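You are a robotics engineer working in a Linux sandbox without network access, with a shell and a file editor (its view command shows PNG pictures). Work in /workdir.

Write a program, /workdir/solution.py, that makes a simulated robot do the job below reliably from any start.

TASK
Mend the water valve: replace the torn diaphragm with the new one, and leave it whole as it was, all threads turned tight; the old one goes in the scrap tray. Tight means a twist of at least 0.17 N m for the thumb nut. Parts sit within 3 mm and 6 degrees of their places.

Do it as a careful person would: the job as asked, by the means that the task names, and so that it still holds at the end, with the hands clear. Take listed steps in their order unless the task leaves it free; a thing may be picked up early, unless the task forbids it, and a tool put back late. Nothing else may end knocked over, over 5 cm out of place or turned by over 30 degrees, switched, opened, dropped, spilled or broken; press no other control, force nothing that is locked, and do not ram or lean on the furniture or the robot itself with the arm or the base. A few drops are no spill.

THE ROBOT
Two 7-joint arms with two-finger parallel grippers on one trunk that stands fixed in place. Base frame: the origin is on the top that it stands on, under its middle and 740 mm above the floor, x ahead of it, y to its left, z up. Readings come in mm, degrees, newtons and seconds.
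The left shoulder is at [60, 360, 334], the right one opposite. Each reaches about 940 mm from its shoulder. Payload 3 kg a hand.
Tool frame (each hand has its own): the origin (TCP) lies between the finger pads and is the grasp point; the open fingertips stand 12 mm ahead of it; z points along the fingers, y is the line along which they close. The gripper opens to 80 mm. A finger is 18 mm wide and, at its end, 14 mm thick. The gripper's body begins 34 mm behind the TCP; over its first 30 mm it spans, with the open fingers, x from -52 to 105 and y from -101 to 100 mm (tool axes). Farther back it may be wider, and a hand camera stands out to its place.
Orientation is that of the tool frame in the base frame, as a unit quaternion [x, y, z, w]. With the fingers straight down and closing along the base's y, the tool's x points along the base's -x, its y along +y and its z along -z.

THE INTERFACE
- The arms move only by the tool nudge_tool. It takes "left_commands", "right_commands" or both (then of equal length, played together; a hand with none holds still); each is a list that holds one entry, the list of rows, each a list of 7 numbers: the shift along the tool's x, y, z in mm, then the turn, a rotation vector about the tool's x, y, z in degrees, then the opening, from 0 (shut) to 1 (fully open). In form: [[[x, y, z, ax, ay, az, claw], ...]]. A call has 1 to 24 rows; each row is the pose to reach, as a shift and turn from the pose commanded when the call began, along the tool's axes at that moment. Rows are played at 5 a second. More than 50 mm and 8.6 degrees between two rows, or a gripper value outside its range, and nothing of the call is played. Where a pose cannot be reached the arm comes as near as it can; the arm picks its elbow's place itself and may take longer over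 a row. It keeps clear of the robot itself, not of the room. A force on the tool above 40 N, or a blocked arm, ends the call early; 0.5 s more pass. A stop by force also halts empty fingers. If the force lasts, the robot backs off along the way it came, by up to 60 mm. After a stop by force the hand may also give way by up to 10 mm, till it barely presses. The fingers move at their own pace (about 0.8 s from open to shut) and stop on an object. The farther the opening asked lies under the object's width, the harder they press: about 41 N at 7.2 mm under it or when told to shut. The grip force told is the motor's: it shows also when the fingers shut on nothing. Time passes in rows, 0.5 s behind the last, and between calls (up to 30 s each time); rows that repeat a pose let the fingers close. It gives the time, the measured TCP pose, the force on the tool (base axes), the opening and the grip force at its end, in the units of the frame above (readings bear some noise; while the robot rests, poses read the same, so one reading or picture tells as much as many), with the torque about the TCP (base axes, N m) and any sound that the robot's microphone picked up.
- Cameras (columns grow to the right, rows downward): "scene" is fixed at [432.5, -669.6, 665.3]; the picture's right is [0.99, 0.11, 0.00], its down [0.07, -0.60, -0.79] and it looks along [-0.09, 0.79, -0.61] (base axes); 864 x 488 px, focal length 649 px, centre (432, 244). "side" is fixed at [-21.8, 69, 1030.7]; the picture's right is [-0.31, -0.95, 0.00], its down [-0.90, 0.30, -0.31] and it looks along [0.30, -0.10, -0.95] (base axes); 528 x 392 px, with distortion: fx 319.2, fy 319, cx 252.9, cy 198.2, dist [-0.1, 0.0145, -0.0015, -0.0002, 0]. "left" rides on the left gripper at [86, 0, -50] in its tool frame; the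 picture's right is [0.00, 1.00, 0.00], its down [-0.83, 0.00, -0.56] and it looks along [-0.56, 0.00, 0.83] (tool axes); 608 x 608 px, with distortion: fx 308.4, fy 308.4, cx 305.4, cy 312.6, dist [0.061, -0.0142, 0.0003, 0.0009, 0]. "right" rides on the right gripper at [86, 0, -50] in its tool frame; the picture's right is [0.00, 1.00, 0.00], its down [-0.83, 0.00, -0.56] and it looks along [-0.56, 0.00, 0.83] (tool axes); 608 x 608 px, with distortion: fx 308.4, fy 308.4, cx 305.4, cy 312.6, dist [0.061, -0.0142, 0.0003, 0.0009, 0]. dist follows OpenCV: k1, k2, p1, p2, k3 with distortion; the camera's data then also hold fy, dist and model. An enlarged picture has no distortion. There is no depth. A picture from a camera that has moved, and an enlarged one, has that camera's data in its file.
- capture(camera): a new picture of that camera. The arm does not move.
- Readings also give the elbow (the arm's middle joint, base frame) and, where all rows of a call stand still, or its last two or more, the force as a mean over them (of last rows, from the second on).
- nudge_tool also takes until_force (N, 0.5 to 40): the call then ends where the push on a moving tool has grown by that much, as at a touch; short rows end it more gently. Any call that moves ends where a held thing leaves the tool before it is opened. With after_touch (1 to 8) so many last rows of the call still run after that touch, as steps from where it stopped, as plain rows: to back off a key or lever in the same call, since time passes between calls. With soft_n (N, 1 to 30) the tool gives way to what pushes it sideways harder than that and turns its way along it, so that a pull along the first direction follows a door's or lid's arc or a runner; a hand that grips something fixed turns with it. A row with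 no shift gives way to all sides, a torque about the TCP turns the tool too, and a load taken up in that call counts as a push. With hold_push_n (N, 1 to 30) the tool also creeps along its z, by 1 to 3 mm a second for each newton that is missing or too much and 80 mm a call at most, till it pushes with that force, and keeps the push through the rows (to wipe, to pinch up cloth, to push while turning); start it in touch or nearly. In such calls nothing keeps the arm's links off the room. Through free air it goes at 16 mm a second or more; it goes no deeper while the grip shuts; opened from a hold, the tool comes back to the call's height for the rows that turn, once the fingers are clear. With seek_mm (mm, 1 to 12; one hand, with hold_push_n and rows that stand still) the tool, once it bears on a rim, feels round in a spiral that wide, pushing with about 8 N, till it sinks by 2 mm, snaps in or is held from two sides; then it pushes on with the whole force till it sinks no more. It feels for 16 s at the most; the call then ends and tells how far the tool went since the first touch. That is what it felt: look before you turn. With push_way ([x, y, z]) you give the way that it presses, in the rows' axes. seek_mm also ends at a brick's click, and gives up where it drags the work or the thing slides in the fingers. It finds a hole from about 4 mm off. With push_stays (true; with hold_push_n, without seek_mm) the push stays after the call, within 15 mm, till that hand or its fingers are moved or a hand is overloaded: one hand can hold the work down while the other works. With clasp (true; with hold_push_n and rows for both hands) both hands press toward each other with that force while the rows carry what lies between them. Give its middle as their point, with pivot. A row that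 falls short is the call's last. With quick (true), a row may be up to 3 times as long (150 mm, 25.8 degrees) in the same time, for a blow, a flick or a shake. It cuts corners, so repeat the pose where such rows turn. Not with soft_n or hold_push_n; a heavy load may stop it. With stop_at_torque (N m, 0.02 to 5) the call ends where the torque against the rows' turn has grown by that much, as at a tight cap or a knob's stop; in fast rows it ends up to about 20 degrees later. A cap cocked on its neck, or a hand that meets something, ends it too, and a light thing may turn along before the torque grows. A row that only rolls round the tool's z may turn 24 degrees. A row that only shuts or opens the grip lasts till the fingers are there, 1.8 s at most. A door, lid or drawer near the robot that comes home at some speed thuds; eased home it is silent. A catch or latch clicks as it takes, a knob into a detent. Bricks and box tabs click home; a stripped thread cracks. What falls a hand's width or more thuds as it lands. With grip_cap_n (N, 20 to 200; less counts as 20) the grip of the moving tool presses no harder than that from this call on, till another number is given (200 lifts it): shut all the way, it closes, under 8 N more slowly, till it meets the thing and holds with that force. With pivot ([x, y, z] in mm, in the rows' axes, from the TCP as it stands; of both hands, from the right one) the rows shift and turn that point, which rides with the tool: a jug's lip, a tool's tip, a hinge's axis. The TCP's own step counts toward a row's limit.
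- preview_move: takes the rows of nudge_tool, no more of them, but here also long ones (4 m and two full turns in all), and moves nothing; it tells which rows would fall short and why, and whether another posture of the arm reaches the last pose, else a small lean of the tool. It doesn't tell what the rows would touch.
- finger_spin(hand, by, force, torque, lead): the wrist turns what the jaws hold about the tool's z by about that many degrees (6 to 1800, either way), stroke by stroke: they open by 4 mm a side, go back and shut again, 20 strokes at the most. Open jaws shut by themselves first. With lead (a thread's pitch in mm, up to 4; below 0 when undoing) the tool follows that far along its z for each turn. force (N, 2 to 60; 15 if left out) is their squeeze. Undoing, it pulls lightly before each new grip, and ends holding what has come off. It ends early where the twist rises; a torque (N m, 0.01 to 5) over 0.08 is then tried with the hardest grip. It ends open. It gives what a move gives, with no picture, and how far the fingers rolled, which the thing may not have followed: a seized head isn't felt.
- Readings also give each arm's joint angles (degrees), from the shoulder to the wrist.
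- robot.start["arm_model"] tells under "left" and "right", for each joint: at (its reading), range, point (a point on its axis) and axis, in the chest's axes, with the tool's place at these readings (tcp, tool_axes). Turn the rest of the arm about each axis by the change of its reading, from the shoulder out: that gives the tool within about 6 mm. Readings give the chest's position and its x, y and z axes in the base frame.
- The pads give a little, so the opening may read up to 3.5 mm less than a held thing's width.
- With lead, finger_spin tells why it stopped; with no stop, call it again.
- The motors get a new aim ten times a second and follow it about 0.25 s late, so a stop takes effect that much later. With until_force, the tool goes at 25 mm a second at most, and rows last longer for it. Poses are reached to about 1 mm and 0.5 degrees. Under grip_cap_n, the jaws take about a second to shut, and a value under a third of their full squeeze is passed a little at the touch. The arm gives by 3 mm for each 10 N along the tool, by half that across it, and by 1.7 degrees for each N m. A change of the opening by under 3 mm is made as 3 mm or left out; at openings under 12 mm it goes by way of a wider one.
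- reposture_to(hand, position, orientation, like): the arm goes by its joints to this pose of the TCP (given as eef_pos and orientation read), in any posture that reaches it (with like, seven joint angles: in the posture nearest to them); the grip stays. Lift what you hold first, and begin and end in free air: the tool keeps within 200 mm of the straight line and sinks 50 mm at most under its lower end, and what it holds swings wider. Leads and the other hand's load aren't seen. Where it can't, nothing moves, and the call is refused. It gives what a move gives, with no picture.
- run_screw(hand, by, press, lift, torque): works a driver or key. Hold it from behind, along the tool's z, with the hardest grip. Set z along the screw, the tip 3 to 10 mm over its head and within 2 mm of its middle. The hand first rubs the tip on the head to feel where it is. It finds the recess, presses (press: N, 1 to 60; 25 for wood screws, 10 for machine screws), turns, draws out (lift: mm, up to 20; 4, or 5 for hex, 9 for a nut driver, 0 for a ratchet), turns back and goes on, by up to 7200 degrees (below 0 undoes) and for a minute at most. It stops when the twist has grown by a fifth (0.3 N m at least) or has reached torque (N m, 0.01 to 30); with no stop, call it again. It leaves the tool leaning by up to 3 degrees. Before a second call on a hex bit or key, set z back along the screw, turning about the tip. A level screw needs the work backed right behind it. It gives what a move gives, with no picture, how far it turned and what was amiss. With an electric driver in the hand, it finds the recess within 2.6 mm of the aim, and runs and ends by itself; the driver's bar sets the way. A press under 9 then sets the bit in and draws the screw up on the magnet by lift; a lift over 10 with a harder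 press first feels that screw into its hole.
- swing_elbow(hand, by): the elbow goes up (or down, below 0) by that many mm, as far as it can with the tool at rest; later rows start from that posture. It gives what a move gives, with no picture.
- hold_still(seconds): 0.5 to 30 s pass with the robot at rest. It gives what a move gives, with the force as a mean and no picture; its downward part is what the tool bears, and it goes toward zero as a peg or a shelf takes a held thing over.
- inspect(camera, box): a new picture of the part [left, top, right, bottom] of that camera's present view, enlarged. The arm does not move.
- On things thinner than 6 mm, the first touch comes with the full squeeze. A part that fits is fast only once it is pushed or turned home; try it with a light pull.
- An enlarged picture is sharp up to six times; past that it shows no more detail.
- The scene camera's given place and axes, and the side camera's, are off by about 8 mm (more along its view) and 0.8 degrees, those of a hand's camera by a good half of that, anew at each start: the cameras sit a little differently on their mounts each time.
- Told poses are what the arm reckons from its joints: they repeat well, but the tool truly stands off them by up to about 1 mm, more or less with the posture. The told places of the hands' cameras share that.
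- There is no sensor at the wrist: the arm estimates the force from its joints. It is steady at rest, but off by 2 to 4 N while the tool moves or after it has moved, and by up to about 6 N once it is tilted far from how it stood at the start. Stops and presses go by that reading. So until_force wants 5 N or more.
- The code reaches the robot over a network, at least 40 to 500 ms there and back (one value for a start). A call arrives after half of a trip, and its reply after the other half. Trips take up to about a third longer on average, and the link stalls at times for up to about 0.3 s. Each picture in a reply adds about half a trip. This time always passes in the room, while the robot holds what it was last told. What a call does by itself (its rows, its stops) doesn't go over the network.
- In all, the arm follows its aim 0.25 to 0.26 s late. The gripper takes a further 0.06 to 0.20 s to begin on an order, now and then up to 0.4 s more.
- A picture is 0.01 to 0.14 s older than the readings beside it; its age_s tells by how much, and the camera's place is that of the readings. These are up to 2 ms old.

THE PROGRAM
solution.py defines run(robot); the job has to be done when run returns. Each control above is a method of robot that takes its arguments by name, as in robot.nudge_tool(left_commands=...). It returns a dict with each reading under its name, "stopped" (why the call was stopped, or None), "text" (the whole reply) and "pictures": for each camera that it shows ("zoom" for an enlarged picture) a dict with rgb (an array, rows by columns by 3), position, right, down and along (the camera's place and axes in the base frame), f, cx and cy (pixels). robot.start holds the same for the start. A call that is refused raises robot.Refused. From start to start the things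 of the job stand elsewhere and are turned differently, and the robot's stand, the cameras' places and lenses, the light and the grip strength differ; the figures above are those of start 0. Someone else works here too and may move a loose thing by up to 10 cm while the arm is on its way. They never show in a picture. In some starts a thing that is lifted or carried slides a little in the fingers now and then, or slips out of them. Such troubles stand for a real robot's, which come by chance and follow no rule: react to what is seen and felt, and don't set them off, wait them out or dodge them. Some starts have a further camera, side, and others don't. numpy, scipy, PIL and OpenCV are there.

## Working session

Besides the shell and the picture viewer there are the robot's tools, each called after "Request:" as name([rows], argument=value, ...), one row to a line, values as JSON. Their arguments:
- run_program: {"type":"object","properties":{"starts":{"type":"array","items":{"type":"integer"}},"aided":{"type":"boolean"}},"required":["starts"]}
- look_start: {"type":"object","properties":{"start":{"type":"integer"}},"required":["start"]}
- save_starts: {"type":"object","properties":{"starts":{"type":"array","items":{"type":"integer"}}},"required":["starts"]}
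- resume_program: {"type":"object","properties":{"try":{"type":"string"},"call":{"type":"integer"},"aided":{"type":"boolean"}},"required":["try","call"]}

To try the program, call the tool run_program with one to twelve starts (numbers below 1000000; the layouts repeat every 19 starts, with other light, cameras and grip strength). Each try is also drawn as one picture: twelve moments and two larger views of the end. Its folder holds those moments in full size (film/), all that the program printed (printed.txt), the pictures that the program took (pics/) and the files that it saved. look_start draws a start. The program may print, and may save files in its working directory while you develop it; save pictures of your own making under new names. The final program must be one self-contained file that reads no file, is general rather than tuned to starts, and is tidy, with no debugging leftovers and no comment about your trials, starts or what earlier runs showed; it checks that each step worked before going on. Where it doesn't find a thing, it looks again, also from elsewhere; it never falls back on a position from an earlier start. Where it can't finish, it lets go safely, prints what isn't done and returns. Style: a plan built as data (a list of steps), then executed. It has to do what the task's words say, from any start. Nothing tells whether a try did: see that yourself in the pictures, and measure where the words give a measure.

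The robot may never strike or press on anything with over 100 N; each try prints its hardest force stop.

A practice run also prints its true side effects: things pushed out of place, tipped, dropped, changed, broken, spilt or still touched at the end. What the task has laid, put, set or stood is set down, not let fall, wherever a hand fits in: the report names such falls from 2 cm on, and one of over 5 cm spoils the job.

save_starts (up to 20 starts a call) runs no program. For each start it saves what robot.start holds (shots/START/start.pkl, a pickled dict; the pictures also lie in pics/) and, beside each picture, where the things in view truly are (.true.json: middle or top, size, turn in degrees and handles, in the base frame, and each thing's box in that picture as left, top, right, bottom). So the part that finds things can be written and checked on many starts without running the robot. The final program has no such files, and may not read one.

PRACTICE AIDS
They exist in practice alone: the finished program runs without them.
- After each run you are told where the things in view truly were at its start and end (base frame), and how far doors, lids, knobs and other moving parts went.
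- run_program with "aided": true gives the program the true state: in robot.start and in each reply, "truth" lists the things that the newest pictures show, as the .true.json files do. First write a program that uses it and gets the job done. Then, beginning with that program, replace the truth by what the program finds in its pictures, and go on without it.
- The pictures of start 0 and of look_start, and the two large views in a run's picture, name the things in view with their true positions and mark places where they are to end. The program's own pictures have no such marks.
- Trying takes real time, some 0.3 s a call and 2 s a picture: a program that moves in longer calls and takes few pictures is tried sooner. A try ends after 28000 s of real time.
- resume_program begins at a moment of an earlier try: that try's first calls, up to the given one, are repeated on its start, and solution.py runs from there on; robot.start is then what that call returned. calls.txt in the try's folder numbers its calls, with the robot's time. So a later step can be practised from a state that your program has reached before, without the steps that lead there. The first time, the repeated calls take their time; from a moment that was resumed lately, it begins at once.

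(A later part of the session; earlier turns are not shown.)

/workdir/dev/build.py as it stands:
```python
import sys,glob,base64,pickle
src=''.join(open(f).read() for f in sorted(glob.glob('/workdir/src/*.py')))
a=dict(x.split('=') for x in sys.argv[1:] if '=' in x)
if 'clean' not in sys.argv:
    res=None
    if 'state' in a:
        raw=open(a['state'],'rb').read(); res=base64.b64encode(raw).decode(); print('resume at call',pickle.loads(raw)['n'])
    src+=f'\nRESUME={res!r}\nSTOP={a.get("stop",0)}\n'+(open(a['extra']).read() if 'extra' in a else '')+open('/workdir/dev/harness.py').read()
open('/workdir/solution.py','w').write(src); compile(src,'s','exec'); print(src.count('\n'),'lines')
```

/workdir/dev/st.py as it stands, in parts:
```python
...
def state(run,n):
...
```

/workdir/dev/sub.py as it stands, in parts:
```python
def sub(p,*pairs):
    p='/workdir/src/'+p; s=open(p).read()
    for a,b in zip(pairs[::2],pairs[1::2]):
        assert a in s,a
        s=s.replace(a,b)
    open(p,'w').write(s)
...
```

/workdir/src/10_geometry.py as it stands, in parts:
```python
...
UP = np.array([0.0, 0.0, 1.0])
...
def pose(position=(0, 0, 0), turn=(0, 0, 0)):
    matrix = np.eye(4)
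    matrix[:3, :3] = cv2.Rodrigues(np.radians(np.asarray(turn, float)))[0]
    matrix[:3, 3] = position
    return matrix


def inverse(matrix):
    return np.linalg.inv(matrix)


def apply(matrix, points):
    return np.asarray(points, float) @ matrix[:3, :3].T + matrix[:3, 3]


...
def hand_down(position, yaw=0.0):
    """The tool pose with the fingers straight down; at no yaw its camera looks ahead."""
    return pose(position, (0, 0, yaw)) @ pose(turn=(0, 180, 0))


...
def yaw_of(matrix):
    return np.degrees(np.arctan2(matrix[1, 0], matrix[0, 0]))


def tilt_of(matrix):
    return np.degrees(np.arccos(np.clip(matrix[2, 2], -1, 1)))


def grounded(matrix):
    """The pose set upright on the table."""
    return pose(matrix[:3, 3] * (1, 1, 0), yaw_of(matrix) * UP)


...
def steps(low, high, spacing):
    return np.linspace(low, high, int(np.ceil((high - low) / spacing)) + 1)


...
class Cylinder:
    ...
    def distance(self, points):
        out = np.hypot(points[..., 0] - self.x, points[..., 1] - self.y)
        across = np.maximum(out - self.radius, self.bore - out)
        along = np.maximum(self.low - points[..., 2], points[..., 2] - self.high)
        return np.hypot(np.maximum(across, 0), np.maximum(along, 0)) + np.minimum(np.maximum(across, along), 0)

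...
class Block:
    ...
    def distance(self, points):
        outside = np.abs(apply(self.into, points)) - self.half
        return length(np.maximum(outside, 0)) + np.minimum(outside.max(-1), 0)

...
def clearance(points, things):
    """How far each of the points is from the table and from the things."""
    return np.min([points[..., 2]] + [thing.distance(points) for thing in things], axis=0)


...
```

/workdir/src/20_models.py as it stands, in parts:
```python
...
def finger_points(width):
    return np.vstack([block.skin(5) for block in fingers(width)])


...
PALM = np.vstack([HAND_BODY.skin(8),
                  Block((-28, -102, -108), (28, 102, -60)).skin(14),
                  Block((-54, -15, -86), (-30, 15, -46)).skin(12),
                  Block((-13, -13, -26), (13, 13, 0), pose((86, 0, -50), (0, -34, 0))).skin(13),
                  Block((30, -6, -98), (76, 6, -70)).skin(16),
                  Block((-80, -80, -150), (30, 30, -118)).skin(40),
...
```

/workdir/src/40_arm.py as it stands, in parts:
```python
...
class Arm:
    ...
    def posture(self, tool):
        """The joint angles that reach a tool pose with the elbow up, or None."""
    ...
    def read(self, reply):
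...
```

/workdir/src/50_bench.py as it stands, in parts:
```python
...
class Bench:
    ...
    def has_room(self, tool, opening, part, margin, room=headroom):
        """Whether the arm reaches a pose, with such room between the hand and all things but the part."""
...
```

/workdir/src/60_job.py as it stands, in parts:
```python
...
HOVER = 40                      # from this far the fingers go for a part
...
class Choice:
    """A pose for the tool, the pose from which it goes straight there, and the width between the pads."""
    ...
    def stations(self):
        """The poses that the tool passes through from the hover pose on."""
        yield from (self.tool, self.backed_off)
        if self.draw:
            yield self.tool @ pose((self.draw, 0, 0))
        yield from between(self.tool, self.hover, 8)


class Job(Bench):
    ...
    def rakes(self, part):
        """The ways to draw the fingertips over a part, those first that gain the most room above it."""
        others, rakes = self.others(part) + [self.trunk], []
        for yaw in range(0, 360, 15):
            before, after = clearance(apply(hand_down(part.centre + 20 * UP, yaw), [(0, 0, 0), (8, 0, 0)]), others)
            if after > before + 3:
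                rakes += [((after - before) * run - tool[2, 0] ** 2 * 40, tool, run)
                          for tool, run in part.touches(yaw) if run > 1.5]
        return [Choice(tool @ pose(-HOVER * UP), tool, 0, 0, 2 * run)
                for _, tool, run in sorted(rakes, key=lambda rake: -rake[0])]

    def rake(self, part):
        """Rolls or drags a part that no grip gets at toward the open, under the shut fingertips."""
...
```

```bash
cd /workdir && cat src/50_bench.py src/40_arm.py
```

```text
# ---------------------------------------------------------------- what is where, and getting about

SLACK = 11  # the fingers open by this much more than a part is wide
SPARE = 4   # the arm must be able to go this much nearer to the mast and the other arm than planned


class Bench:
    """The things and the arms. One arm works at a time while the other rests aside."""

    def __init__(self, robot):
        self.arms = {name: Arm(robot, name) for name in ("left", "right")}
        self.arm = None
        self.mast, self.trunk = mast(), robot_body([arm.shoulder for arm in self.arms.values()])
        self.body, self.frame, self.tray = valve_body(), valve_frame(), scrap_tray()
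        self.parts = [valve_cover(), thumb_nut("first nut", -STUD_Y), thumb_nut("second nut", STUD_Y), push_plate(),
                      diaphragm("torn diaphragm", "grey", True), diaphragm("new diaphragm", "red", False)]
        self.things = [self.body, self.frame, leaflet(), self.tray] + self.parts
        self.taken = []         # spots where something was felt that should not be there
        self.tried = []         # tool poses of the grips that were tried in this step
        self.barred = []        # tool poses on the way to which an arm was stopped in this step
        self.disturbed = False  # a mishap may have shifted the parts in the open valve

    def others(self, *left_out):
        return [thing for thing in self.things if thing.sure and thing not in left_out]

    @property
    def valve(self):
        return Group([self.body] + [part for part in self.parts if part.seated])

    def landing(self, part):
        """Where a part comes to rest when it is put in: on its seat, or on the end of its thread."""
        return self.body.pose @ pose(part.seat + part.thread * UP)

    # ------------------------------------------------------------ moving

    def use(self, arm):
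        """Hands the work to an arm, or brings it back to the hub if its elbow has strayed or it is hemmed in."""
        if self.arm not in (None, arm):
            self.withdraw()
        if self.arm is None:
            self.arm = arm
            arm.swing_to(arm.ahead, arm.hub)
        elif abs(arm.joints[2]) > 35 or not self.route(arm.hub):
            self.travel(arm.hub)
            arm.swing_to(arm.hub)

    def withdraw(self):
        if self.arm:
            self.travel(self.arm.hub)
            self.arm.rest()
            self.arm = None

    def arms_for(self, *points):
        """The arms by how easily they reach all the points, or else the first of them."""
        def merit(arm):
            ease = min(arm.ease(point) for point in points)
            return (ease > 0, min(ease, 60) if ease > 0 else arm.ease(points[0]), arm is self.arm)
        return sorted(self.arms.values(), key=merit, reverse=True)

    def best_arm(self, point):
        return self.arms_for(point)[0]

    def off_wall(self, tool, joints):
        """How far the hand and the wrist are from the wall."""
        return self.body.pose[0, 3] + WALL - np.vstack([apply(tool, PALM), self.arm.wrist_at(joints)])[:, 0].max()

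    def has_room(self, tool, opening, part, margin, room=headroom):
        """Whether the arm reaches a pose, with such room between the hand and all things but the part."""
        tips, palm, others = apply(tool, finger_points(opening)), apply(tool, PALM), self.others(part)
        if (tips[:, 2].min() < 1.5 or palm[:, 2].min() < 5 or room(tips, others, min(1.5, margin - 1.5)) < 0
                or room(palm, others, margin) < 0 or self.trunk.distance(palm).min() < margin):
            return False
        joints = self.arm.posture(tool)
        if joints is None:
            return False
        wrist = self.arm.wrist_at(joints)
        return min(wrist[:, 2].min() - 15, self.off_wall(tool, joints) - 30, headroom(wrist, others, 15),
                   self.mast.distance(wrist).min() - 20) > 0

    def arch(self, track, postures):
        """The poses of a track, raised in one arch that is just high enough to clear all things."""
        bulk, others, needs = self.arm.bulk, self.others(self.arm.load), []
        for step, joints in zip(track, postures):
            points = np.vstack([apply(step, bulk), self.arm.wrist_at(joints)])
            needs.append(step[2, 3] - min(headroom(points, others, 10), points[:, 2].min() - 10))
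        heights = np.minimum(np.maximum.accumulate(needs), np.maximum.accumulate(needs[::-1])[::-1])
        return [raised(step, max(0, height - step[2, 3])) for step, height in zip(track, maximum_filter1d(heights, 3))]

    def tracks(self, last):
        """Ways through the joint angles to a posture: straight, or by the middle of the table."""
        arm = self.arm
        middle = arm.posture(hand_down(WORK_CENTRE + 130 * UP))[:6]
        for first in (arm.joints, arm.posture(arm.pose)):
            if first is not None:
                for stops in ([first, last], [first, np.r_[middle, first[6]], np.r_[middle, last[6]], last]):
                    legs = [np.linspace(start, end, int(np.abs((end - start) / JOINT_STEPS).max()) + 2)[1:]
                            for start, end in zip(stops, stops[1:])]
                    yield np.vstack([first, *legs])

    def route(self, goal, beyond=()):
        """A clear way to a pose from which the poses beyond are in reach, with room to spare; or None."""
        arm, last = self.arm, self.arm.posture(goal)
        if last is None or any(unlikeness(goal, barred) < 1 for barred in self.barred):
            return None
        toward_trunk = SPARE * np.array([-1, -np.sign(arm.shoulder[1]), 0])
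        beyond = [*beyond, *(moved(step, toward_trunk) for step in reversed([goal, *beyond]))]
        for postures in self.tracks(last):
            track = self.arch([arm.pose, *map(arm.tool_at, postures[1:-1]), goal], postures) + [goal]
            clear = all(self.trunk.distance(apply(step, PALM)).min() > 4 and self.off_wall(step, joints) > 15
                        for step, joints in zip(track, [*postures, last]))
            if clear and arm.can_follow(track, beyond):
                return track
        return None

    def travel(self, goal, beyond=()):
        """Goes to a pose if the arm can get there, and on to the poses beyond. Tells whether it went."""
        route = self.route(goal, beyond)
        try:
            return bool(route) and self.arm.follow(route, 40)
        except Blocked:
            self.barred.append(goal)
            raise

    # ------------------------------------------------------------ looking

    def finder(self, thing, views):
        return Finder(thing, views, self.others(*thing.members) + [self.trunk])

    def find(self, thing, views, reach, spread, least=GOOD, **search):
        """Looks for a thing round its believed pose, and notes where it is. Tells whether it was seen."""
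        return self.note(thing, self.finder(thing, views).near(thing.pose, reach, spread, **search), least)

    def note(self, thing, sighting, least):
        if sighting.merit < least:
            return False
        for member, offset in thing.members.items():
            member.pose, member.sure = sighting.pose @ offset, True
        if thing is self.arm.load:
            self.arm.grip = inverse(self.arm.pose) @ thing.pose
        return True

    def close_view(self, thing):
        radius = min(thing.radius, 65 if isinstance(thing, Group) else 90) + 10
        return self.arm.view(apply(thing.pose, thing.middle), radius)

    def look(self, thing):
        """Takes a close look at a thing that should be where it is believed to be."""
        views = [self.close_view(thing)]
        if thing is self.arm.load:
            yaws = span(6 * thing.keyed, 6)
            return (self.find(thing, views, 5, HELD, 0.65, rise=5, yaws=yaws)
                    or self.find(thing, views, 10, ANYHOW, rise=16, yaws=yaws))
        if isinstance(thing, Group):
            return self.find(thing, views, 5, SEATED, 0.35, rise=2, rolls=span(2, 1))
        if thing in self.valve.members:
            return self.find(thing, views, 5, SEATED, rise=2)
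        if thing.standing:
            thing.pose = grounded(thing.pose)
            return self.find(thing, views, max(9, thing.radius / 4), STANDING)
        return self.find(thing, views, 6, ANYHOW, rise=4)

    def gauge(self, part):
        """Sees how much the fingers squash the soft part that they have just gripped."""
        finder = self.finder(part, [self.close_view(part)])

        def sighting(share):
            self.arm.squash(share)
            return finder.fit(part.pose, HELD, 2)
        self.arm.squash(max(steps(0.7, 1, 0.01), key=sighting))

    def lookouts(self, place, height, yaws):
        """Stops over a place at each of the yaws, or as near to it as the hand has room."""
        for yaw in yaws:
            for position in np.linspace(place + height * UP, self.arm.hub[:3, 3], 6):
                lookout = hand_down(position, yaw)
                if self.has_room(lookout, FULL_OPENING, self.arm.load, 15) and self.travel(lookout):
                    yield lookout
                    break

    def scan(self, thing, point, reach, height):
        """The best sighting of a thing within reach of a point, from three sides."""
        place = point * (1, 1, 0)
        if not self.arm.load:
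            self.use(self.best_arm(place))
        yaws = self.arm.easy_yaw(place) + np.copysign(100, self.arm.wound) * span(1, 1)
        views = [self.arm.view(point, reach + thing.radius) for _ in self.lookouts(place, height, yaws)]
        finder = self.finder(thing, views)
        upright = finder.near(pose(place), reach, STANDING, thing.yaws)
        if upright.merit > 0.75 or thing not in self.parts:
            return upright
        seated = finder.near(self.landing(thing), 8, ANYHOW, rise=5)
        return max(upright, seated, finder.any_way(place, reach), key=lambda sighting: sighting.evidence)

    def search(self, thing):
        """Finds a thing that is not where it was: round that place first, then all over the table."""
        last, centre = thing.pose, thing.centre * (1, 1, 0) + 20 * UP
        places = WORK_CENTRE + grid((-150, 50, 250), span(400, 200), [20])
        for place in [centre] + sorted(places, key=lambda place: length(place - centre)):
            sighting = glimpse = self.scan(thing, place, 130, 200)
            if 0.3 < glimpse.merit < 0.7:
                sighting = self.scan(thing, apply(glimpse.pose, thing.middle), 25, 140)
            if self.note(thing, sighting, min(0.55, 1.1 - glimpse.merit)):
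                if thing.pose[:3, 1] @ last[:3, 1] < 0:
                    thing.pose = thing.pose @ pose(turn=180 * UP)
                return
        raise Failure(f"the {thing.name} was not found")


# ---------------------------------------------------------------- an arm with its hand and camera

FULL_OPENING = 80.0
CRUISE = 345.0        # at this height of the TCP a hand clears all that stands on the table
REACH = (335, 780)    # from the shoulder, seen from above: nearer, the arm folds up
EASY_REACH = 650      # farther, it may have to lean round the other arm
WRIST = np.vstack([Cylinder(52, -60, 115).skin(25), Block((-45, -300, -35), (45, -60, 35)).skin(35)])
JOINT_MARGINS = np.array([10, 10, 10, 5, 10, 8, 32])
JOINT_STEPS = np.array([3, 3, 3, 3.5, 5, 5, 6])  # degrees a row
WORK_CENTRE = np.array([280.0, 0.0, 0.0])  # of the part of the table that both arms reach


class Arm:
    def __init__(self, robot, name):
        self.robot, self.name = robot, name
        self.load = self.grip = None  # the part in the fingers, and its pose in the tool frame
        self.load_width = 0.0
        self.read(robot.start)
        self.opening = min(self.width, FULL_OPENING)
        model, picture = robot.start["arm_model"][name], robot.start["pictures"][name]
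        chest = pose(robot.start["chest position"])
        chest[:3, :3] = np.transpose(robot.start["chest axes"])
        self.axes, self.points = unit(model["axis"] @ chest[:3, :3].T), apply(chest, model["point"])
        self.ranges, self.shoulder = np.array(model["range"]), self.points[0]
        self.first_joints, self.first_pose = self.joints, self.pose
        outward = np.sign(self.shoulder[1])
        self.hub, self.ahead, self.aside = (
            hand_down(place * (1, 1, 0) + CRUISE * UP, self.easy_yaw(place))
            for place in (WORK_CENTRE, self.shoulder + (390, 50 * outward, 0), self.shoulder + (60, 370 * outward, 0)))
        self.mount, self.white = pose(), None
        self.first_view = View(picture, self.mount, 128, [])

    # ------------------------------------------------------------ kinematics

    def links(self, joints):
        """How each link has moved since the start, at these joint angles."""
        turns = [pose(point, axis * angle) @ pose(-point)
                 for axis, point, angle in zip(self.axes, self.points, joints - self.first_joints)]
        return np.array(list(itertools.accumulate(turns, np.matmul)))

    def tool_at(self, joints):
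        return self.links(joints)[-1] @ self.first_pose

    def wrist_at(self, joints):
        """Points on the forearm and the wrist's housing, which bulges on the side that faces the other arm."""
        inward = -np.sign(self.shoulder[1]) * self.axes[5]
        onward = np.sign(self.axes[4] @ (self.points[5] - self.points[3])) * self.axes[4]
        frame = pose(self.points[5])
        frame[:3, :3] = np.c_[np.cross(onward, inward), onward, inward]
        return apply(self.links(joints)[4] @ frame, WRIST)

    def posture(self, tool):
        """The joint angles that reach a tool pose with the elbow up, or None."""
        joints = np.array([0.0, 0, 0, 120, 0, 60, 0])
        upright = np.diag([0, 0, 0.02, 0, 0.01, 0, 0])
        for _ in range(25):
            links = self.links(joints)
            at = links[-1] @ self.first_pose
            axes = np.einsum("nij,nj->ni", links[:, :3, :3], self.axes)
            levers = at[:3, 3] - [apply(link, point) for link, point in zip(links, self.points)]
            slopes = np.c_[np.radians(np.cross(axes, levers)), 5 * axes].T
            error = np.r_[tool[:3, 3] - at[:3, 3], 5 * turn_of(tool @ inverse(at))]
            change = np.linalg.lstsq(np.vstack([slopes, upright]), np.r_[error, -upright @ joints], rcond=None)[0]
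            joints += change * min(1, 40 / (np.abs(change).max() + 1e-9))
            if length(error) < 0.5 and np.abs(change).max() < 1:
                middle = self.ranges[6].mean()
                joints[6] = middle + (joints[6] - middle + 180) % 360 - 180
                room = np.minimum(joints - self.ranges[:, 0], self.ranges[:, 1] - joints)
                return joints if (room > JOINT_MARGINS).all() else None
        return None

    def ease(self, point):
        """How far a point lies inside the ring that the arm works in; room toward its outer rim counts for less."""
        distance = length(point[:2] - self.shoulder[:2])
        return min(distance - REACH[0], 0.45 * (REACH[1] - distance))

    def easy_yaw(self, point):
        """The hand's yaw over a point that has the wrist in the middle of its range."""
        x, y, _ = point - self.shoulder
        return np.degrees(np.arctan2(y, x)) + np.sign(self.shoulder[1]) * self.ranges[6].mean()

    # ------------------------------------------------------------ the load

    def take(self, part):
        self.load, self.load_width, self.grip = part, self.width, inverse(self.pose) @ part.pose

    def squash(self, share):
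        """Notes that the fingers squash the load to this share of its width."""
        self.load.squash = inverse(self.grip) @ np.diag([1, share, 1, 1]) @ self.grip

    @property
    def bulk(self):
        """Points all over the hand and its load, in the tool frame."""
        load = [apply(self.grip, self.load.skin)] if self.load else []
        return np.vstack([PALM, finger_points(round(self.width))] + load)

    def release(self):
        if self.load:
            self.load.squash, self.load = pose(), None

    # ------------------------------------------------------------ moving

    def read(self, reply):
        self.pose = pose(reply[self.name + "_eef_pos"])
        self.pose[:3, :3] = Rotation.from_quat(reply[self.name + "_orientation"]).as_matrix()
        self.joints, self.width = np.array(reply[self.name + "_joint angles"]), reply[self.name + "_width"]
        if self.load:
            self.load.pose = self.pose @ self.grip
            if self.width < self.load_width - 5:
                part = self.load
                part.sure = False
                self.release()
                raise Setback(f"the {part.name} slipped out of the fingers")
        return reply["stopped"]

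    def gap(self, goal):
        return length(goal[:3, 3] - self.pose[:3, 3])

    def play(self, rows, **options):
        """Plays rows of shift and turn, and tells why they were stopped, if they were."""
        rows = [[*map(float, row), self.opening / FULL_OPENING] for row in rows]
        return self.read(self.robot.nudge_tool(**{self.name + "_commands": [rows]}, **options))

    def rows_to(self, path):
        rows, last = [], np.zeros(3)
        for step in inverse(self.pose) @ np.array(path):
            turn = turn_of(step)
            last = min(turn, turn - 360 * unit(turn), key=lambda same: length(same - last))
            rows.append(np.r_[step[:3, 3], last])
        return rows

    def can_follow(self, track, beyond):
        """Whether the robot's preview passes a track, thinned out to fit one call, and the poses beyond it."""
        path = track[::-1 - len(track) // (24 - len(beyond))][::-1] + beyond
        rows = [[*map(float, row), 1.0] for row in self.rows_to(path)]
        return "every row is in reach" in self.robot.preview_move(**{self.name + "_commands": [rows]})["text"]

    def follow(self, waypoints, pace):
        """Goes through free air, at a pace in mm a row. Tells whether the arm got to the end."""
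        while waypoints:
            starts = [self.pose] + waypoints
            path = [step for start, goal in zip(starts, waypoints) for step in between(start, goal, pace)]
            if self.play(self.rows_to(path[:24])):
                self.retrace(starts[:1] + path[:24])
                raise Blocked(f"the {self.name} arm was stopped on its way")
            if self.gap(path[:24][-1]) > 8:
                return False
            waypoints = path[24:]
        return True

    def retrace(self, path):
        """Goes a few rows back along a path on which the arm was stopped."""
        reached = np.argmin([unlikeness(step, self.pose) for step in path])
        way_back = between(self.pose, path[reached], 20) + path[:reached][::-1]
        self.play(self.rows_to(way_back[:6]))

    def settle(self, goal, pace=10):
        """Goes straight to a pose and trims what is left."""
        for _ in range(4):
            if self.gap(goal) < 0.35 and length(turn_of(inverse(self.pose) @ goal)) < 0.5:
                break
            self.follow([goal], pace)

    def feel(self, goal, force=6):
        """Goes slowly toward a pose, and tells whether it met something."""
        pace = max(1.5, self.gap(goal) / 23)
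        return bool(self.play(self.rows_to(between(self.pose, goal, pace)), until_force=force))

    def press(self, way, seek):
        """Presses lightly along a way; the tool gives way sideways, or feels round as wide as seek (mm)."""
        options = {"seek_mm": seek + 1} if seek else {"soft_n": 2}
        self.play(np.zeros((10, 6)), hold_push_n=8, push_way=(way @ self.pose[:3, :3]).tolist(), **options)

    def rub(self, distance):
        """Goes slowly along the tool's x while pressing lightly along the fingers."""
        self.play(np.outer(steps(0, distance, 1), [1, 0, 0, 0, 0, 0]), hold_push_n=7)

    def open_to(self, opening, gently=False):
        """Sets the fingers, and from now on how hard they may squeeze."""
        self.opening = min(opening, FULL_OPENING)
        for _ in range(2):
            if not self.play(np.zeros((1, 6)), grip_cap_n=20 if gently else 200):
                break

    def roll(self, angle, opening, sink=0.0):
        """Sets the fingers, then rolls round the tool's axis while sinking along it."""
        self.opening = opening
        return self.play(np.outer(steps(0, 1, 23.5 / max(abs(angle), 1)), [0, 0, sink, 0, 0, angle]))

    @property
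    def wound(self):
        """How far the tool is rolled from the middle of the wrist's range."""
        return np.sign(self.axes[6] @ self.first_pose[:3, 2]) * (self.joints[6] - self.ranges[6].mean())

    def wind(self, angle, opening):
        if self.roll(angle - self.wound, opening):
            raise Setback(f"the {self.name} wrist was stopped")

    def meets_twist(self, torque):
        """Grips what is between the fingers, turns it a little, and tells whether it withstood a torque."""
        reason = self.read(self.robot.finger_spin(hand=self.name, by=60, force=40, torque=torque, lead=PITCH))
        self.opening = self.width
        return "rose to the torque" in (reason or "")

    def swing_to(self, *stops):
        """Rises clear of everything, then goes by the joints from stop to stop, with the elbow up."""
        if self.pose[2, 3] < CRUISE - 5:
            self.follow([raised(self.pose, CRUISE - self.pose[2, 3])], 40)
        for tool in stops:
            self.read(self.robot.reposture_to(hand=self.name, position=tool[:3, 3].tolist(),
                                              orientation=Rotation.from_matrix(tool[:3, :3]).as_quat().tolist(),
                                              like=self.posture(tool).tolist()))

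    def rest(self):
        self.swing_to(self.ahead, self.aside)

    # ------------------------------------------------------------ the camera

    def view(self, centre=None, radius=None):
        """A new picture: the whole view, or enlarged round a point."""
        if centre is None or self.white is None:
            picture = self.robot.capture(camera=self.name)["pictures"][self.name]
            if self.white is None:
                table = picture["rgb"][:len(picture["rgb"]) // 4]
                self.white = np.median(table.reshape(-1, 3), axis=0)
        if centre is not None:
            point, size = apply(self.first_pose @ inverse(self.pose), centre), self.first_view.size
            half = int(np.clip(1.1 * radius * self.first_view.scale(point), size.min() / 12, size.min() / 2))
            middle = np.clip(self.first_view.project(point)[0].astype(int), half, size - half)
            box = np.r_[middle - half, middle + half].tolist()
            picture = self.robot.inspect(camera=self.name, box=box)["pictures"]["zoom"]
        return View(picture, self.mount, self.white, [Thing("hand", fingers(self.width) + [HAND_BODY], pose=self.pose)])
```

```bash
cd /workdir && cat src/20_models.py; cat dev/x3.py; cat dev/wedge4.py; cat dev/st.py
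```

```text
# ---------------------------------------------------------------- the things of the job

STUD_Y = 52.0        # the studs stand this far to either side of the valve's axis
STUD_TOP = 21.0      # above the rim of the valve body, which is the origin of the valve's frame
RIM_HEIGHT = 46.5    # above the table
PITCH = 1.0
TRAY_FLOOR = 4.0
WALL = 490.0         # from the valve, whose frame is screwed to the table, to the wall behind the table


@dataclass(eq=False)
class Part(Thing):
    """A part of the valve. Its frame is at the middle of its underside, z along its axis."""
    hold: tuple = None        # the hold from above: height of the TCP, width between the pads
    handles: tuple = ()       # where else it can be gripped across its axis: height, width
    seat: tuple = (0, 0, 0)   # its place in the valve's frame
    thread: float = 0.0       # how far above the seat its thread takes
    lead_in: float = 0.0      # how far above the seat it first meets something
    tipping: float = 50.0     # up to this tilt it falls back onto its underside
    keyed: bool = False       # its turn about its axis matters
    soft: bool = False
    seated: bool = True
    squash: np.ndarray = field(default_factory=pose)

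    @property
    def free_yaws(self):
        return (0,) if self.keyed else range(0, 360, 15)

    @cached_property
    def core(self):
        return Thing(self.name, [solid for solid in self.solids if solid.y == 0],
                     rims=[rim for rim in self.rims if rim[1] == 0], tint=self.tint)

    @cached_property
    def fine_skin(self):
        return np.vstack([solid.skin(self.radius / 9) for solid in self.solids + self.fillers])

    def outline(self, at, eye, spacing):
        return super().outline(at @ self.squash, eye, spacing)

    def holds(self):
        """Rows of cost, tool pose in the part's frame and width, for fingers that close along the part's y.

        The cost is the hand's lean. It counts more with the camera down, where the table comes sooner.
        A nut on its thread is held higher, so that the fingers clear the cover when it is all the way down.
        """
        yield 0, hand_down((self.hold[0] + self.seated * self.thread) * UP), self.hold[1]
        for lean, (height, width), back in itertools.product(span(175, 7), self.handles, range(0, 10, 2)):
            tool = hand_down(height * UP) @ pose(turn=(0, lean, 0)) @ pose(-back * UP)
            local = apply(tool, np.vstack([finger_points(width + 4), PALM]))
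            if lean and min(solid.distance(local).min() for solid in self.solids) > 1.8:
                yield abs(lean) + np.clip(-0.5 * lean, 0, 22) + back / 2, tool, width

    def pinches(self):
        """Rows of cost, tool pose and width for taking the part as it lies, if need be with the pads' corners."""
        for solid, yaw, lean in itertools.product(self.solids, range(0, 360, 15), span(50, 10)):
            middle = apply(self.pose, (solid.x, solid.y, (solid.low + solid.high) / 2))
            tool = hand_down(middle, yaw) @ pose(turn=(0, lean, 0))
            x, y, z = apply(inverse(tool) @ self.pose, self.fine_skin).T
            for aside, back in grid(span(16, 4), (0, 4, 7, 10, 13)):
                across, along = np.abs(x - aside), z + back
                passed, pressed = y[(across < 10) & (along < 13)], y[(across < 7) & (np.abs(along) < 9)]
                if len(pressed) and along.min() > -30 and np.ptp(passed) < min(np.ptp(pressed) + 2, 72):
                    width = round(np.ptp(passed))
                    cost = abs(lean) / 2 + back ** 2 / 4 + 3 * abs(aside) + abs(width - self.hold[1])
                    yield cost, tool @ pose((aside, passed.min() + width / 2, -back)), width

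    def touches(self, yaw):
        """Tool poses with the shut fingertips on the part, and how far it can roll under them along the tool's x."""
        for lean in (0, -10, -20, -30):
            tool = hand_down(self.centre, yaw) @ pose(turn=(0, lean, 0))
            x, y, z = apply(inverse(tool) @ self.pose, self.fine_skin).T
            for ahead, aside in grid(span(self.radius, self.radius / 18), span(self.radius + 4, self.radius / 5)):
                under = (np.abs(x - ahead) < 9) & (np.abs(y - aside) < 14)
                depth = z[under].min(initial=np.inf)
                touched = x[under & (z < depth + 0.3) & (np.abs(y - aside) < 11)]
                if len(touched):
                    yield tool @ pose((ahead, aside, depth - 12)), min(touched.mean() - ahead + 7.5, 8)


def thumb_nut(name, y):
    return Part(name, [Cylinder(7.3, 0, 16), Cylinder(12.05, 16, 28)], rims=[(0, 0, 28, 3.1)], tint="brass",
                hold=(23.6, 24), handles=((23, 24), (19, 24)), seat=(0, y, 6), thread=6.3, lead_in=STUD_TOP - 6,
                tipping=12)


def valve_cover():
    ears = [Cylinder(12, 0, 6, y=y) for y in (-STUD_Y, STUD_Y)]
    return Part("cover", [Cylinder(38, 0, 6), Cylinder(31, 6, 21), Cylinder(11, 21, 37)] + ears,
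                [Block((-9.4, -47, -0.3), (9.4, 47, 6.3))],
                [(0, 0, 37, 4.55)] + [(0, y, z, 3.45) for y in (-STUD_Y, STUD_Y) for z in (0, 6)],
                tint="grey", yaws=range(-90, 90, 10), hold=(35, 22), handles=((31, 22), (35, 22), (16, 62)),
                lead_in=30, keyed=True)


def push_plate():
    return Part("push plate", [Cylinder(24, 0, 3), Cylinder(11, 3, 15), Cylinder(4, 15, 46)],
                rims=[(0, 0, 47, 3)], tint="grey", hold=(18, 22),
                handles=((13, 22), (26, 8), (33, 8), (40, 8), (2, 48)), lead_in=12)


def diaphragm(name, tint, seated):
    return Part(name, [Cylinder(32.5, 1, 4), Cylinder(7, 4, 15)], [Cylinder(10, 0, 1)], [(0, 0, 16, 6)],
                tint=tint, hold=(18, 14), handles=((12, 14), (15, 14), (2.5, 65)), seat=(0, 0, -4), lead_in=4,
                soft=True, seated=seated)


def valve_body():
    solids = [Cylinder(38, -14.5, 0, bore=33)]
    fillers = [Cylinder(31, -39, -14.5, bore=26), Block((-45, -85, -46), (45, 85, -39)),
               Block((-9.8, -49, -11.3), (9.8, -35, 0.3)), Block((-9.8, 35, -11.3), (9.8, 49, 0.3)),
               Block((-52, -10, -35), (-28, 10, -14)), Block((28, -10, -35), (52, 10, -14))]
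    fillers += [Cylinder(6.5, -39, -33.5, x, y) for x in (-33, 33) for y in (-73, 73)]
    rims = []
    for y in (-STUD_Y, STUD_Y):
        solids += [Cylinder(11, -11, 0, y=y), Cylinder(3, 0, STUD_TOP - 1, y=y)]
        rims.append((0, y, STUD_TOP, 2))
    return Thing("valve body", solids, fillers, rims)


def walls(half_x, half_y, thickness, low, high, corner=0.0):
    """The four walls of a rectangle, which stop short of its corners."""
    return [Block((-along + corner, across - thickness, low), (along - corner, across, high), pose(turn=(0, 0, yaw)))
            for yaw, along, across in zip((0, 90, 180, 270), (half_x, half_y) * 2, (half_y, half_x) * 2)]


def valve_frame():
    return Thing("valve's frame", walls(59.5, 99.5, 12, 11.7, 12), walls(59.5, 99.5, 12, 0, 12))


def scrap_tray():
    return Thing("scrap tray", walls(64.5, 54.5, 0.3, 7, 22, corner=13),
                 walls(64.5, 54.5, 3, 7, 22) + [Block((-58, -48, 0), (58, 48, TRAY_FLOOR))],
                 tint="orange", plain=True, yaws=range(0, 180, 10))


def leaflet():
    lean = pose((0, -94.5, 2.5), (-29, 0, 0))
    return Thing("leaflet", [Block((-210.5, 0, 0), (210.5, 0.3, 301.5), lean)],
                 [Block((-210, 0, 0), (210, 6, 301), lean), Block((-200, -90, 0), (200, 96.5, 2))],
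                 yaws=range(-135, -44, 5))


def mast():
    return Thing("mast", [Cylinder(55, 0, 50), Cylinder(48, 50, 95), Block((-110, -32, 95), (75, 32, 117)),
                          Block((-18, -18, 0), (18, 18, 700), pose((0, 0, 115), (0, -17, 0)))], pose=pose())


def robot_body(shoulders):
    """The mast between the arms, and the arms' feet."""
    solids = mast().solids
    for x, y, z in shoulders:
        solids += [Cylinder(75, 0, 140, x, y), Cylinder(65, 140, z + 65, x, y),
                   Block((x - 155, y - 95, 0), (x, y + 95, 80))]
    return Thing("robot", solids, pose=pose())


def fingers(width):
    """Blocks of the two fingers in the tool frame."""
    blocks = []
    for yaw in (0, 180):
        pad = pose(turn=(0, 0, yaw)) @ pose((0, width / 2, 0))
        blocks += [Block((-9, 0, -7), (9, 14, 12), pad),
                   Block((-11, -1, -32), (11, 10, 0), pad @ pose((0, 7, -6), (22, 0, 0)))]
    return blocks


@cache
def finger_points(width):
    return np.vstack([block.skin(5) for block in fingers(width)])


HAND_BODY = Block((-20, -102, -50), (20, 102, -34))
PALM = np.vstack([HAND_BODY.skin(8),
                  Block((-28, -102, -108), (28, 102, -60)).skin(14),
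                  Block((-54, -15, -86), (-30, 15, -46)).skin(12),
                  Block((-13, -13, -26), (13, 13, 0), pose((86, 0, -50), (0, -34, 0))).skin(13),
                  Block((30, -6, -98), (76, 6, -70)).skin(16),
                  Block((-80, -80, -150), (30, 30, -118)).skin(40),
                  Cylinder(46, -290, -150).skin(25)])
Part.pinches=lambda self: iter(())
__name__='x'
exec(open('/workdir/dev/wedge.py').read())
for f in sys.argv[1:]:
  for at in pickle.load(open(f'/workdir/dev/{f}.pkl','rb')):
    nut.pose=at; out=[desc(at)]; c0=nut.centre
    for k in range(3):
        if length(nut.centre-c0)>=8: break
        t=time.time(); R=j.rakes(nut); c=first(R) or first(R,.5)
        if c is None: out.append(f'NONE of {len(R)} {time.time()-t:.0f}s'); break
        out.append(f'[way {np.degrees(np.arctan2(c.tool[1,0],c.tool[0,0])):.0f} lean {180-tilt_of(c.tool):.0f} z {c.tool[2,3]:.0f} draw {c.draw:.1f} {time.time()-t:.0f}s]')
        nut.pose=moved(nut.pose,c.tool[:3,0]*(1,1,0)*c.draw/2)
    print(*out,flush=True)
"""a Job as it stood at view n of a run"""
exec(open('/workdir/dev/mock.py').read().split("if __name__")[0])
import re
def state(run,n):
    global M,OUT,L
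    E=pickle.load(open(f'/workdir/runs/{run}/views.pkl','rb')); e=[e for e in E if e['n']<=n][-1]
    M=Mock(int(run.split('start')[1])%19); OUT=[]; L={}; j=Job(M)
    for t in j.things: t.pose,t.sure,t.seated=e['things'][t.name]
    for l in open(f'/workdir/runs/{run}/printed.txt'):
        m=re.match(r'\s+#(\d+) .* q (\[[^]]*\])',l)
        if m and int(m[1])<=n: q=eval(m[2])
    a=j.arm=j.arms[e['arm']]; M.put(a.name,e['pose'] if e['n']==n else a.tool_at(np.array(q,float))); M.r[a.name+'_joint angles']=q; M.r[a.name+'_width']=e['width']; a.read(dict(M.r,stopped=None))
    N={t.name:t for t in j.things}
    if e['load'] and e['n']==n: a.take(N[e['load']]); a.opening=0; M.w=e['width']+1
    return j,N
```

```bash
cd /workdir && cat dev/wedge.py; ls runs/032_start233; cat runs/032_start233/calls.txt | tail -50 | cut -c1-160; grep -n "def leeway" -A14 src/10_geometry.py; grep -n "def headroom" -A14 src/10_geometry.py;  grep -n "def clearance" -A8 src/10_geometry.py; sed -n 15,60p src/30_vision.py
```

```text
exec(open('/workdir/dev/st.py').read())
j,N=state('023_start179',153); nut=N['second nut']; nut.sure=True; nut.seated=False
B=grounded(j.body.pose)
def poses(n,seed=0):
    rng=np.random.default_rng(seed); out=[]
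    while len(out)<n:
        tilt=rng.choice([75,83,90,90,0,180]); R=pose(turn=rng.uniform(0,360)*UP)@pose(turn=(tilt,0,0))
        at=pose(apply(B,(rng.uniform(0,42),rng.uniform(10,82),0)))@R@pose(-nut.middle)
        at=raised(at,7.6-apply(at,nut.skin)[:,2].min())
        if clearance(apply(at,nut.skin),j.others(nut)).min()>-1.6: out.append(at)
    return out
def room(tool,opening,margin,room=leeway,fm=1.5):
    tips, palm, others = apply(tool, finger_points(opening)), apply(tool, PALM), j.others(nut)
    return not (tips[:, 2].min() < 1.5 or palm[:, 2].min() < 5 or room(tips, others, fm) < 0 or room(palm, others, margin) < 0)
def first(choices,fm=1.5):
    for c in choices:
        if all(room(s,c.opening,4,fm=fm) for s in c.stations()) and room(c.hover,c.opening,4,headroom,fm): return c
def desc(at):
    c=apply(inverse(B)@at,nut.middle); return f'({c[0]:.0f},{c[1]:.0f}) tilt {tilt_of(at):.0f} head-> {np.degrees(np.arctan2(at[1,2],at[0,2])):.0f}'
if __name__=='__main__':
    P=poses(120)[int(sys.argv[1])::2]; bad=[]; k=[0,0,0]
    for at in P:
        nut.pose=at
        i=0 if first(j.choices(j.holds(nut),SLACK)) else 1 if first(j.choices(nut.pinches(),SLACK//2)) else 2
        k[i]+=1
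        if i==2: bad.append(at); print(desc(at),flush=True)
    print(k); pickle.dump(bad,open(f'/workdir/dev/bad{sys.argv[1]}.pkl','wb'))
calls.txt
film
film.png
pics
printed.txt
solution.py
state10.pkl
state8.pkl
state9.pkl
views.pkl
134 326.8 s inspect
135 328.6 s preview_move
136 333.4 s nudge_tool
137 334.5 s nudge_tool
138 335.8 s nudge_tool
139 337.3 s nudge_tool
140 337.8 s preview_move
141 338.2 s preview_move
142 342.5 s nudge_tool
143 342.9 s inspect
144 343.5 s preview_move
145 348.3 s nudge_tool
146 348.6 s inspect
147 349.3 s preview_move
148 354.0 s nudge_tool
149 354.3 s inspect
150 364.1 s preview_move
151 364.5 s preview_move
152 366.4 s nudge_tool
153 366.8 s inspect
154 367.4 s preview_move
155 372.1 s nudge_tool
156 372.6 s inspect
157 373.3 s preview_move
158 378.2 s nudge_tool
159 378.6 s inspect
160 389.1 s inspect
161 390.3 s preview_move
162 392.9 s preview_move
163 397.4 s nudge_tool
164 399.9 s reposture_to
165 403.1 s reposture_to
166 406.3 s reposture_to
167 409.1 s reposture_to
168 411.6 s preview_move
169 413.6 s nudge_tool
170 416.6 s reposture_to
171 419.8 s reposture_to
172 422.9 s reposture_to
173 425.9 s reposture_to
174 454.7 s preview_move
175 456.1 s nudge_tool
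176 459.1 s reposture_to
177 462.2 s reposture_to
178 465.5 s reposture_to
179 468.4 s reposture_to
180 497.7 s preview_move
181 499.2 s nudge_tool
182 502.1 s reposture_to
183 505.3 s reposture_to
292:def leeway(points, things, margin):
293-    """Below zero if any of the points lies within the margin of a thing."""
294-    near = [thing for thing in things if length(points - thing.centre).min() < thing.radius + margin]
295-    return min((thing.distance(points).min() - margin for thing in near), default=np.inf)
287:def headroom(points, things, margin):
288-    """How far the points could sink before they came within the margin of a thing."""
289-    return min(((points[:, 2] - thing.top(points, margin)).min() for thing in things), default=np.inf)
290-
291-
292-def leeway(points, things, margin):
293-    """Below zero if any of the points lies within the margin of a thing."""
294-    near = [thing for thing in things if length(points - thing.centre).min() < thing.radius + margin]
295-    return min((thing.distance(points).min() - margin for thing in near), default=np.inf)
282:def clearance(points, things):
283-    """How far each of the points is from the table and from the things."""
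284-    return np.min([points[..., 2]] + [thing.distance(points) for thing in things], axis=0)
285-
286-
287-def headroom(points, things, margin):
288-    """How far the points could sink before they came within the margin of a thing."""
289-    return min(((points[:, 2] - thing.top(points, margin)).min() for thing in things), default=np.inf)
290-
HELD = (2, 2, 2, 3, 3, 4)
UNSURE = (20, 20, 10, 2, 2, 10)
ANYHOW = (5, 5, 5, 15, 15, 15)

# Turns that point z every way, some 20 degrees apart.
ALL_WAYS = [pose(turn=heading * UP) @ pose(turn=(tilt, 0, 0)) for tilt in range(0, 181, 20)
            for heading in np.arange(0, 360, 360 / max(1, round(18 * np.sin(np.radians(tilt)))))]


class View:
    """A picture of a hand camera. The mount is the camera's true pose in its told frame."""

    def __init__(self, picture, mount, white, blockers):
        self.told = pose(picture["position"])
        axes = np.array([picture["right"], picture["down"], picture["along"]]).T
        self.told[:3, :3] = Rotation.from_matrix(axes).as_matrix()
        self.mount, self.blockers = mount, blockers
        self.focal = np.array([picture["f"], picture.get("fy", picture["f"])])
        self.principal = np.array([picture["cx"], picture["cy"]]) - 0.5
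        self.distortion = np.array(picture.get("dist", np.zeros(5)), float)
        image = picture["rgb"] / white
        self.image = cv2.GaussianBlur((image * (115 / image.mean())).astype(np.float32), (0, 0), 0.8)
        self.size = np.array(self.image.shape[1::-1])

    @property
    def pose(self):
        return self.told @ self.mount

    @property
    def eye(self):
        return self.pose[:3, 3]

    def scale(self, point):
        """Pixels to a millimetre at a point."""
        return self.focal[0] / length(point - self.eye)

    def project(self, points):
        """Pixels and depths of points."""
        local = apply(inverse(self.pose), points)
        depth = np.maximum(local[..., 2], 1e-3)
        x, y = np.clip(local[..., 0] / depth, -3, 3), np.clip(local[..., 1] / depth, -3, 3)
        if self.distortion.any():
            k1, k2, p1, p2, k3 = self.distortion
            r = np.minimum(x * x + y * y, 2.2)
            gain = 1 + r * (k1 + r * (k2 + r * k3)) + 2 * p1 * y + 2 * p2 * x
            x, y = x * gain + p2 * r, y * gain + p1 * r
```

```bash
cd /workdir && cat > dev/wedge5.py <<'E'
__name__='x'
exec(open('/workdir/dev/st.py').read())
j,N=state('032_start233',160); nut=N['second nut']; print(nut.sure,nut.seated,nut.centre,j.body.centre, yaw_of(j.body.pose), nut.pose[:3,2])
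B=grounded(j.body.pose)
print(apply(inverse(B),nut.centre))
others=j.others(nut)+[j.trunk]
for yaw in range(0,360,15):
    print(yaw, clearance(apply(hand_down(nut.centre + 20 * UP, yaw), [(0, 0, 0), (8, 0, 0)]), others).round(1), hand_down(nut.centre,yaw)[:2,0].round(2))
R=j.rakes(nut); print(len(R))
def room(tool,opening,margin,room=leeway,fm=1.5):
    tips, palm, others = apply(tool, finger_points(opening)), apply(tool, PALM), j.others(nut)
    return (tips[:, 2].min() >= 1.5, palm[:, 2].min() >= 5 , room(tips, others, fm) >= 0 , room(palm, others, margin) >= 0, j.trunk.distance(palm).min() >= margin)
from collections import Counter
C=Counter(); ok=[]
for c in R:
    r=np.array([room(s,c.opening,2,fm=.5) for s in c.stations()]).all(0); h=all(room(c.hover,0,2,headroom,.5))
    C[tuple(r)+(h,)]+=1
    if r.all() and h: ok.append(c)
print(C)
for c in ok[:40]:
    res=[]
    for a in j.arms.values():
        j.arm=a; res.append((a.posture(c.tool) is not None, all(j.has_room(s,0,nut,2,leeway) for s in c.stations()), j.has_room(c.hover,0,None,2)))
    print(f'way {np.degrees(np.arctan2(c.tool[1,0],c.tool[0,0])):.0f} lean {180-tilt_of(c.tool):.0f} z {c.tool[2,3]:.0f} draw {c.draw:.1f}',res)
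E
python dev/build.py >/dev/null; time python dev/wedge5.py
```

```text
True False [205.53  86.09  17.96] [229.58  49.5   33.43] -0.24839969510580337 [0.62 0.74 0.25]
[-24.23  36.59  17.96]
0 [ 5.8 10.7] [-1.  0.]
15 [5.8 8.9] [-0.97 -0.26]
30 [5.8 7. ] [-0.87 -0.5 ]
45 [5.8 4.9] [-0.71 -0.71]
60 [5.8 2.9] [-0.5  -0.87]
75 [5.8 1. ] [-0.26 -0.97]
90 [ 5.8 -0.6] [-0. -1.]
105 [ 5.8 -1.7] [ 0.26 -0.97]
120 [ 5.8 -2.2] [ 0.5  -0.87]
135 [ 5.8 -2. ] [ 0.71 -0.71]
150 [ 5.8 -1.2] [ 0.87 -0.5 ]
165 [5.8 0.2] [ 0.97 -0.26]
180 [5.8 2. ] [ 1. -0.]
195 [5.8 4. ] [0.97 0.26]
210 [5.8 6.1] [0.87 0.5 ]
225 [5.8 8.1] [0.71 0.71]
240 [5.8 9.9] [0.5  0.87]
255 [ 5.8 11.5] [0.26 0.97]
270 [ 5.8 12.7] [0. 1.]
285 [ 5.8 13.5] [-0.26  0.97]
300 [ 5.8 13.8] [-0.5   0.87]
315 [ 5.8 13.7] [-0.71  0.71]
330 [ 5.8 13.1] [-0.87  0.5 ]
345 [ 5.8 12.1] [-0.97  0.26]
7009
Counter({(np.True_, np.True_, np.False_, np.True_, np.True_, True): 4086, (np.True_, np.True_, np.False_, np.False_, np.True_, True): 1973, (np.True_, np.True_, np.False_, np.False_, np.True_, False): 389, (np.True_, np.True_, np.True_, np.True_, np.True_, True): 275, (np.True_, np.True_, np.False_, np.True_, np.False_, False): 105, (np.True_, np.True_, np.False_, np.False_, np.False_, False): 55, (np.True_, np.True_, np.False_, np.True_, np.True_, False): 49, (np.True_, np.True_, np.False_, np.True_, np.False_, True): 41, (np.True_, np.True_, np.True_, np.False_, np.True_, True): 36})
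way 105 lean 10 z 45 draw 16.0 [(False, False, False), (False, False, False)]
way 105 lean 10 z 45 draw 16.0 [(False, False, False), (False, False, False)]
way 105 lean 10 z 45 draw 16.0 [(False, False, False), (False, False, False)]
way 105 lean 10 z 45 draw 16.0 [(False, False, False), (False, False, False)]
way 135 lean 20 z 44 draw 16.0 [(False, False, False), (False, False, False)]
way 105 lean 20 z 45 draw 16.0 [(False, False, False), (False, False, False)]
way 105 lean 20 z 45 draw 16.0 [(False, False, False), (False, False, False)]
way 105 lean 20 z 44 draw 16.0 [(False, False, False), (False, False, False)]
way 105 lean 20 z 44 draw 16.0 [(False, False, False), (False, False, False)]
way 105 lean 20 z 44 draw 16.0 [(False, False, False), (False, False, False)]
way 105 lean 10 z 44 draw 14.5 [(False, False, False), (False, False, False)]
way 120 lean 30 z 44 draw 16.0 [(False, False, False), (False, False, False)]
way 120 lean 30 z 44 draw 16.0 [(False, False, False), (False, False, False)]
way 120 lean 30 z 43 draw 16.0 [(False, False, False), (False, False, False)]
way 120 lean 30 z 43 draw 16.0 [(False, False, False), (False, False, False)]
way 135 lean 20 z 44 draw 14.7 [(False, False, False), (False, False, False)]
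way 135 lean 30 z 44 draw 16.0 [(False, False, False), (False, False, False)]
way 135 lean 30 z 43 draw 16.0 [(False, False, False), (False, False, False)]
way 135 lean 30 z 43 draw 16.0 [(False, False, False), (False, False, False)]
way 120 lean 30 z 42 draw 15.7 [(False, False, False), (False, False, False)]
way 105 lean 20 z 43 draw 14.7 [(False, False, False), (False, False, False)]
way 105 lean 30 z 45 draw 16.0 [(False, False, False), (False, False, False)]
way 105 lean 30 z 45 draw 16.0 [(False, False, False), (False, False, False)]
way 105 lean 30 z 44 draw 16.0 [(False, False, False), (False, False, False)]
way 105 lean 30 z 44 draw 16.0 [(False, False, False), (False, False, False)]
way 105 lean 30 z 43 draw 16.0 [(False, False, False), (False, False, False)]
way 105 lean 30 z 43 draw 16.0 [(False, False, False), (False, False, False)]
way 105 lean 30 z 42 draw 16.0 [(False, False, False), (False, False, False)]
way 135 lean 30 z 42 draw 15.6 [(False, False, False), (False, False, False)]
way 135 lean 30 z 42 draw 15.6 [(False, False, False), (False, False, False)]
way 105 lean 30 z 42 draw 14.8 [(False, False, False), (False, False, False)]
way 105 lean 10 z 44 draw 12.4 [(False, False, False), (False, False, False)]
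way 90 lean 30 z 45 draw 16.0 [(False, False, False), (False, False, False)]
way 90 lean 30 z 45 draw 16.0 [(False, False, False), (False, False, False)]
way 90 lean 30 z 44 draw 16.0 [(False, False, False), (False, False, False)]
way 90 lean 30 z 44 draw 16.0 [(False, False, False), (False, False, False)]
way 90 lean 30 z 43 draw 16.0 [(False, False, False), (False, False, False)]
way 90 lean 30 z 43 draw 16.0 [(False, False, False), (False, False, False)]
way 90 lean 30 z 42 draw 16.0 [(False, False, False), (False, False, False)]
way 135 lean 20 z 43 draw 12.6 [(False, False, False), (False, False, False)]
real	4m15.875s
user	4m13.136s
sys	0m0.124s
```

```bash
cd /workdir/dev && cat > e.py <<'E'
from sub import sub
sub('60_job.py','''        return [Choice(tool @ pose(-HOVER * UP), tool, 0, 0, 2 * run)
                for _, tool, run in sorted(rakes, key=lambda rake: -rake[0])]
''','''        return [Choice(tool @ pose(-HOVER * UP, turn * UP), tool @ pose(turn=turn * UP), 0, 0, 2 * way * run)
                for _, tool, run in sorted(rakes, key=lambda rake: -rake[0]) for turn, way in ((0, 1), (180, -1))]
''')
sub('40_arm.py','''np.outer(steps(0, distance, 1), [1, 0, 0, 0, 0, 0])''','''np.outer(steps(0, 1, 1 / abs(distance)), [distance, 0, 0, 0, 0, 0])''')
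E
python e.py; cd ..; grep -n "^def steps" -A6 src/10_geometry.py; grep -n "^def pose" -A8 src/10_geometry.py; python dev/build.py state=dev/s233b.pkl stop=9 extra=dev/x3.py
```

```text
109:def steps(low, high, spacing):
110-    return np.linspace(low, high, int(np.ceil((high - low) / spacing)) + 1)
111-
112-
113-# ---------------------------------------------------------------- solids
114-
115-def slab(origin, way, low, high):
28:def pose(position=(0, 0, 0), turn=(0, 0, 0)):
29-    matrix = np.eye(4)
30-    matrix[:3, :3] = cv2.Rodrigues(np.radians(np.asarray(turn, float)))[0]
31-    matrix[:3, 3] = position
32-    return matrix
33-
34-
35-def inverse(matrix):
36-    return np.linalg.inv(matrix)
resume at call 139
1890 lines
```

Request:
resume_program(try="028_start233", call=139)

```text
start 233: the program ran to its end; ended at 688 s after 134 calls; force stops 0; side effects: none; picture: runs/033_start233/film.png
truly, at the start (base frame, mm): new diaphragm middle [135.0, 194.0, 8.0], turned -103.0 degrees; push plate middle [230.0, 49.0, 70.0], turned -90.0 degrees; valve cover middle [230.0, 49.0, 65.0], turned -90.0 degrees; thumb nut middle [230.0, 101.0, 67.0], turned -90.0 degrees; thumb nut middle [230.0, -3.0, 66.0], turned -90.0 degrees; cal scrap top [321.0, -196.0, 4.0], turned -117.0 degrees; leaflet middle [406.0, 162.0, 133.0], turned -89.0 degrees; scrap tray middle [321.0, -196.0, 11.0], turned -117.0 degrees
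truly, at the end (base frame, mm): new diaphragm middle [135.0, 194.0, 8.0], turned -103.0 degrees; valve cover middle [230.0, 51.0, 65.0], turned -90.0 degrees; thumb nut middle [191.0, 104.0, 19.0], turned 130.0 degrees; thumb nut middle [219.0, 180.0, 14.0], turned -143.0 degrees; cal scrap top [321.0, -196.0, 4.0], turned -117.0 degrees
```

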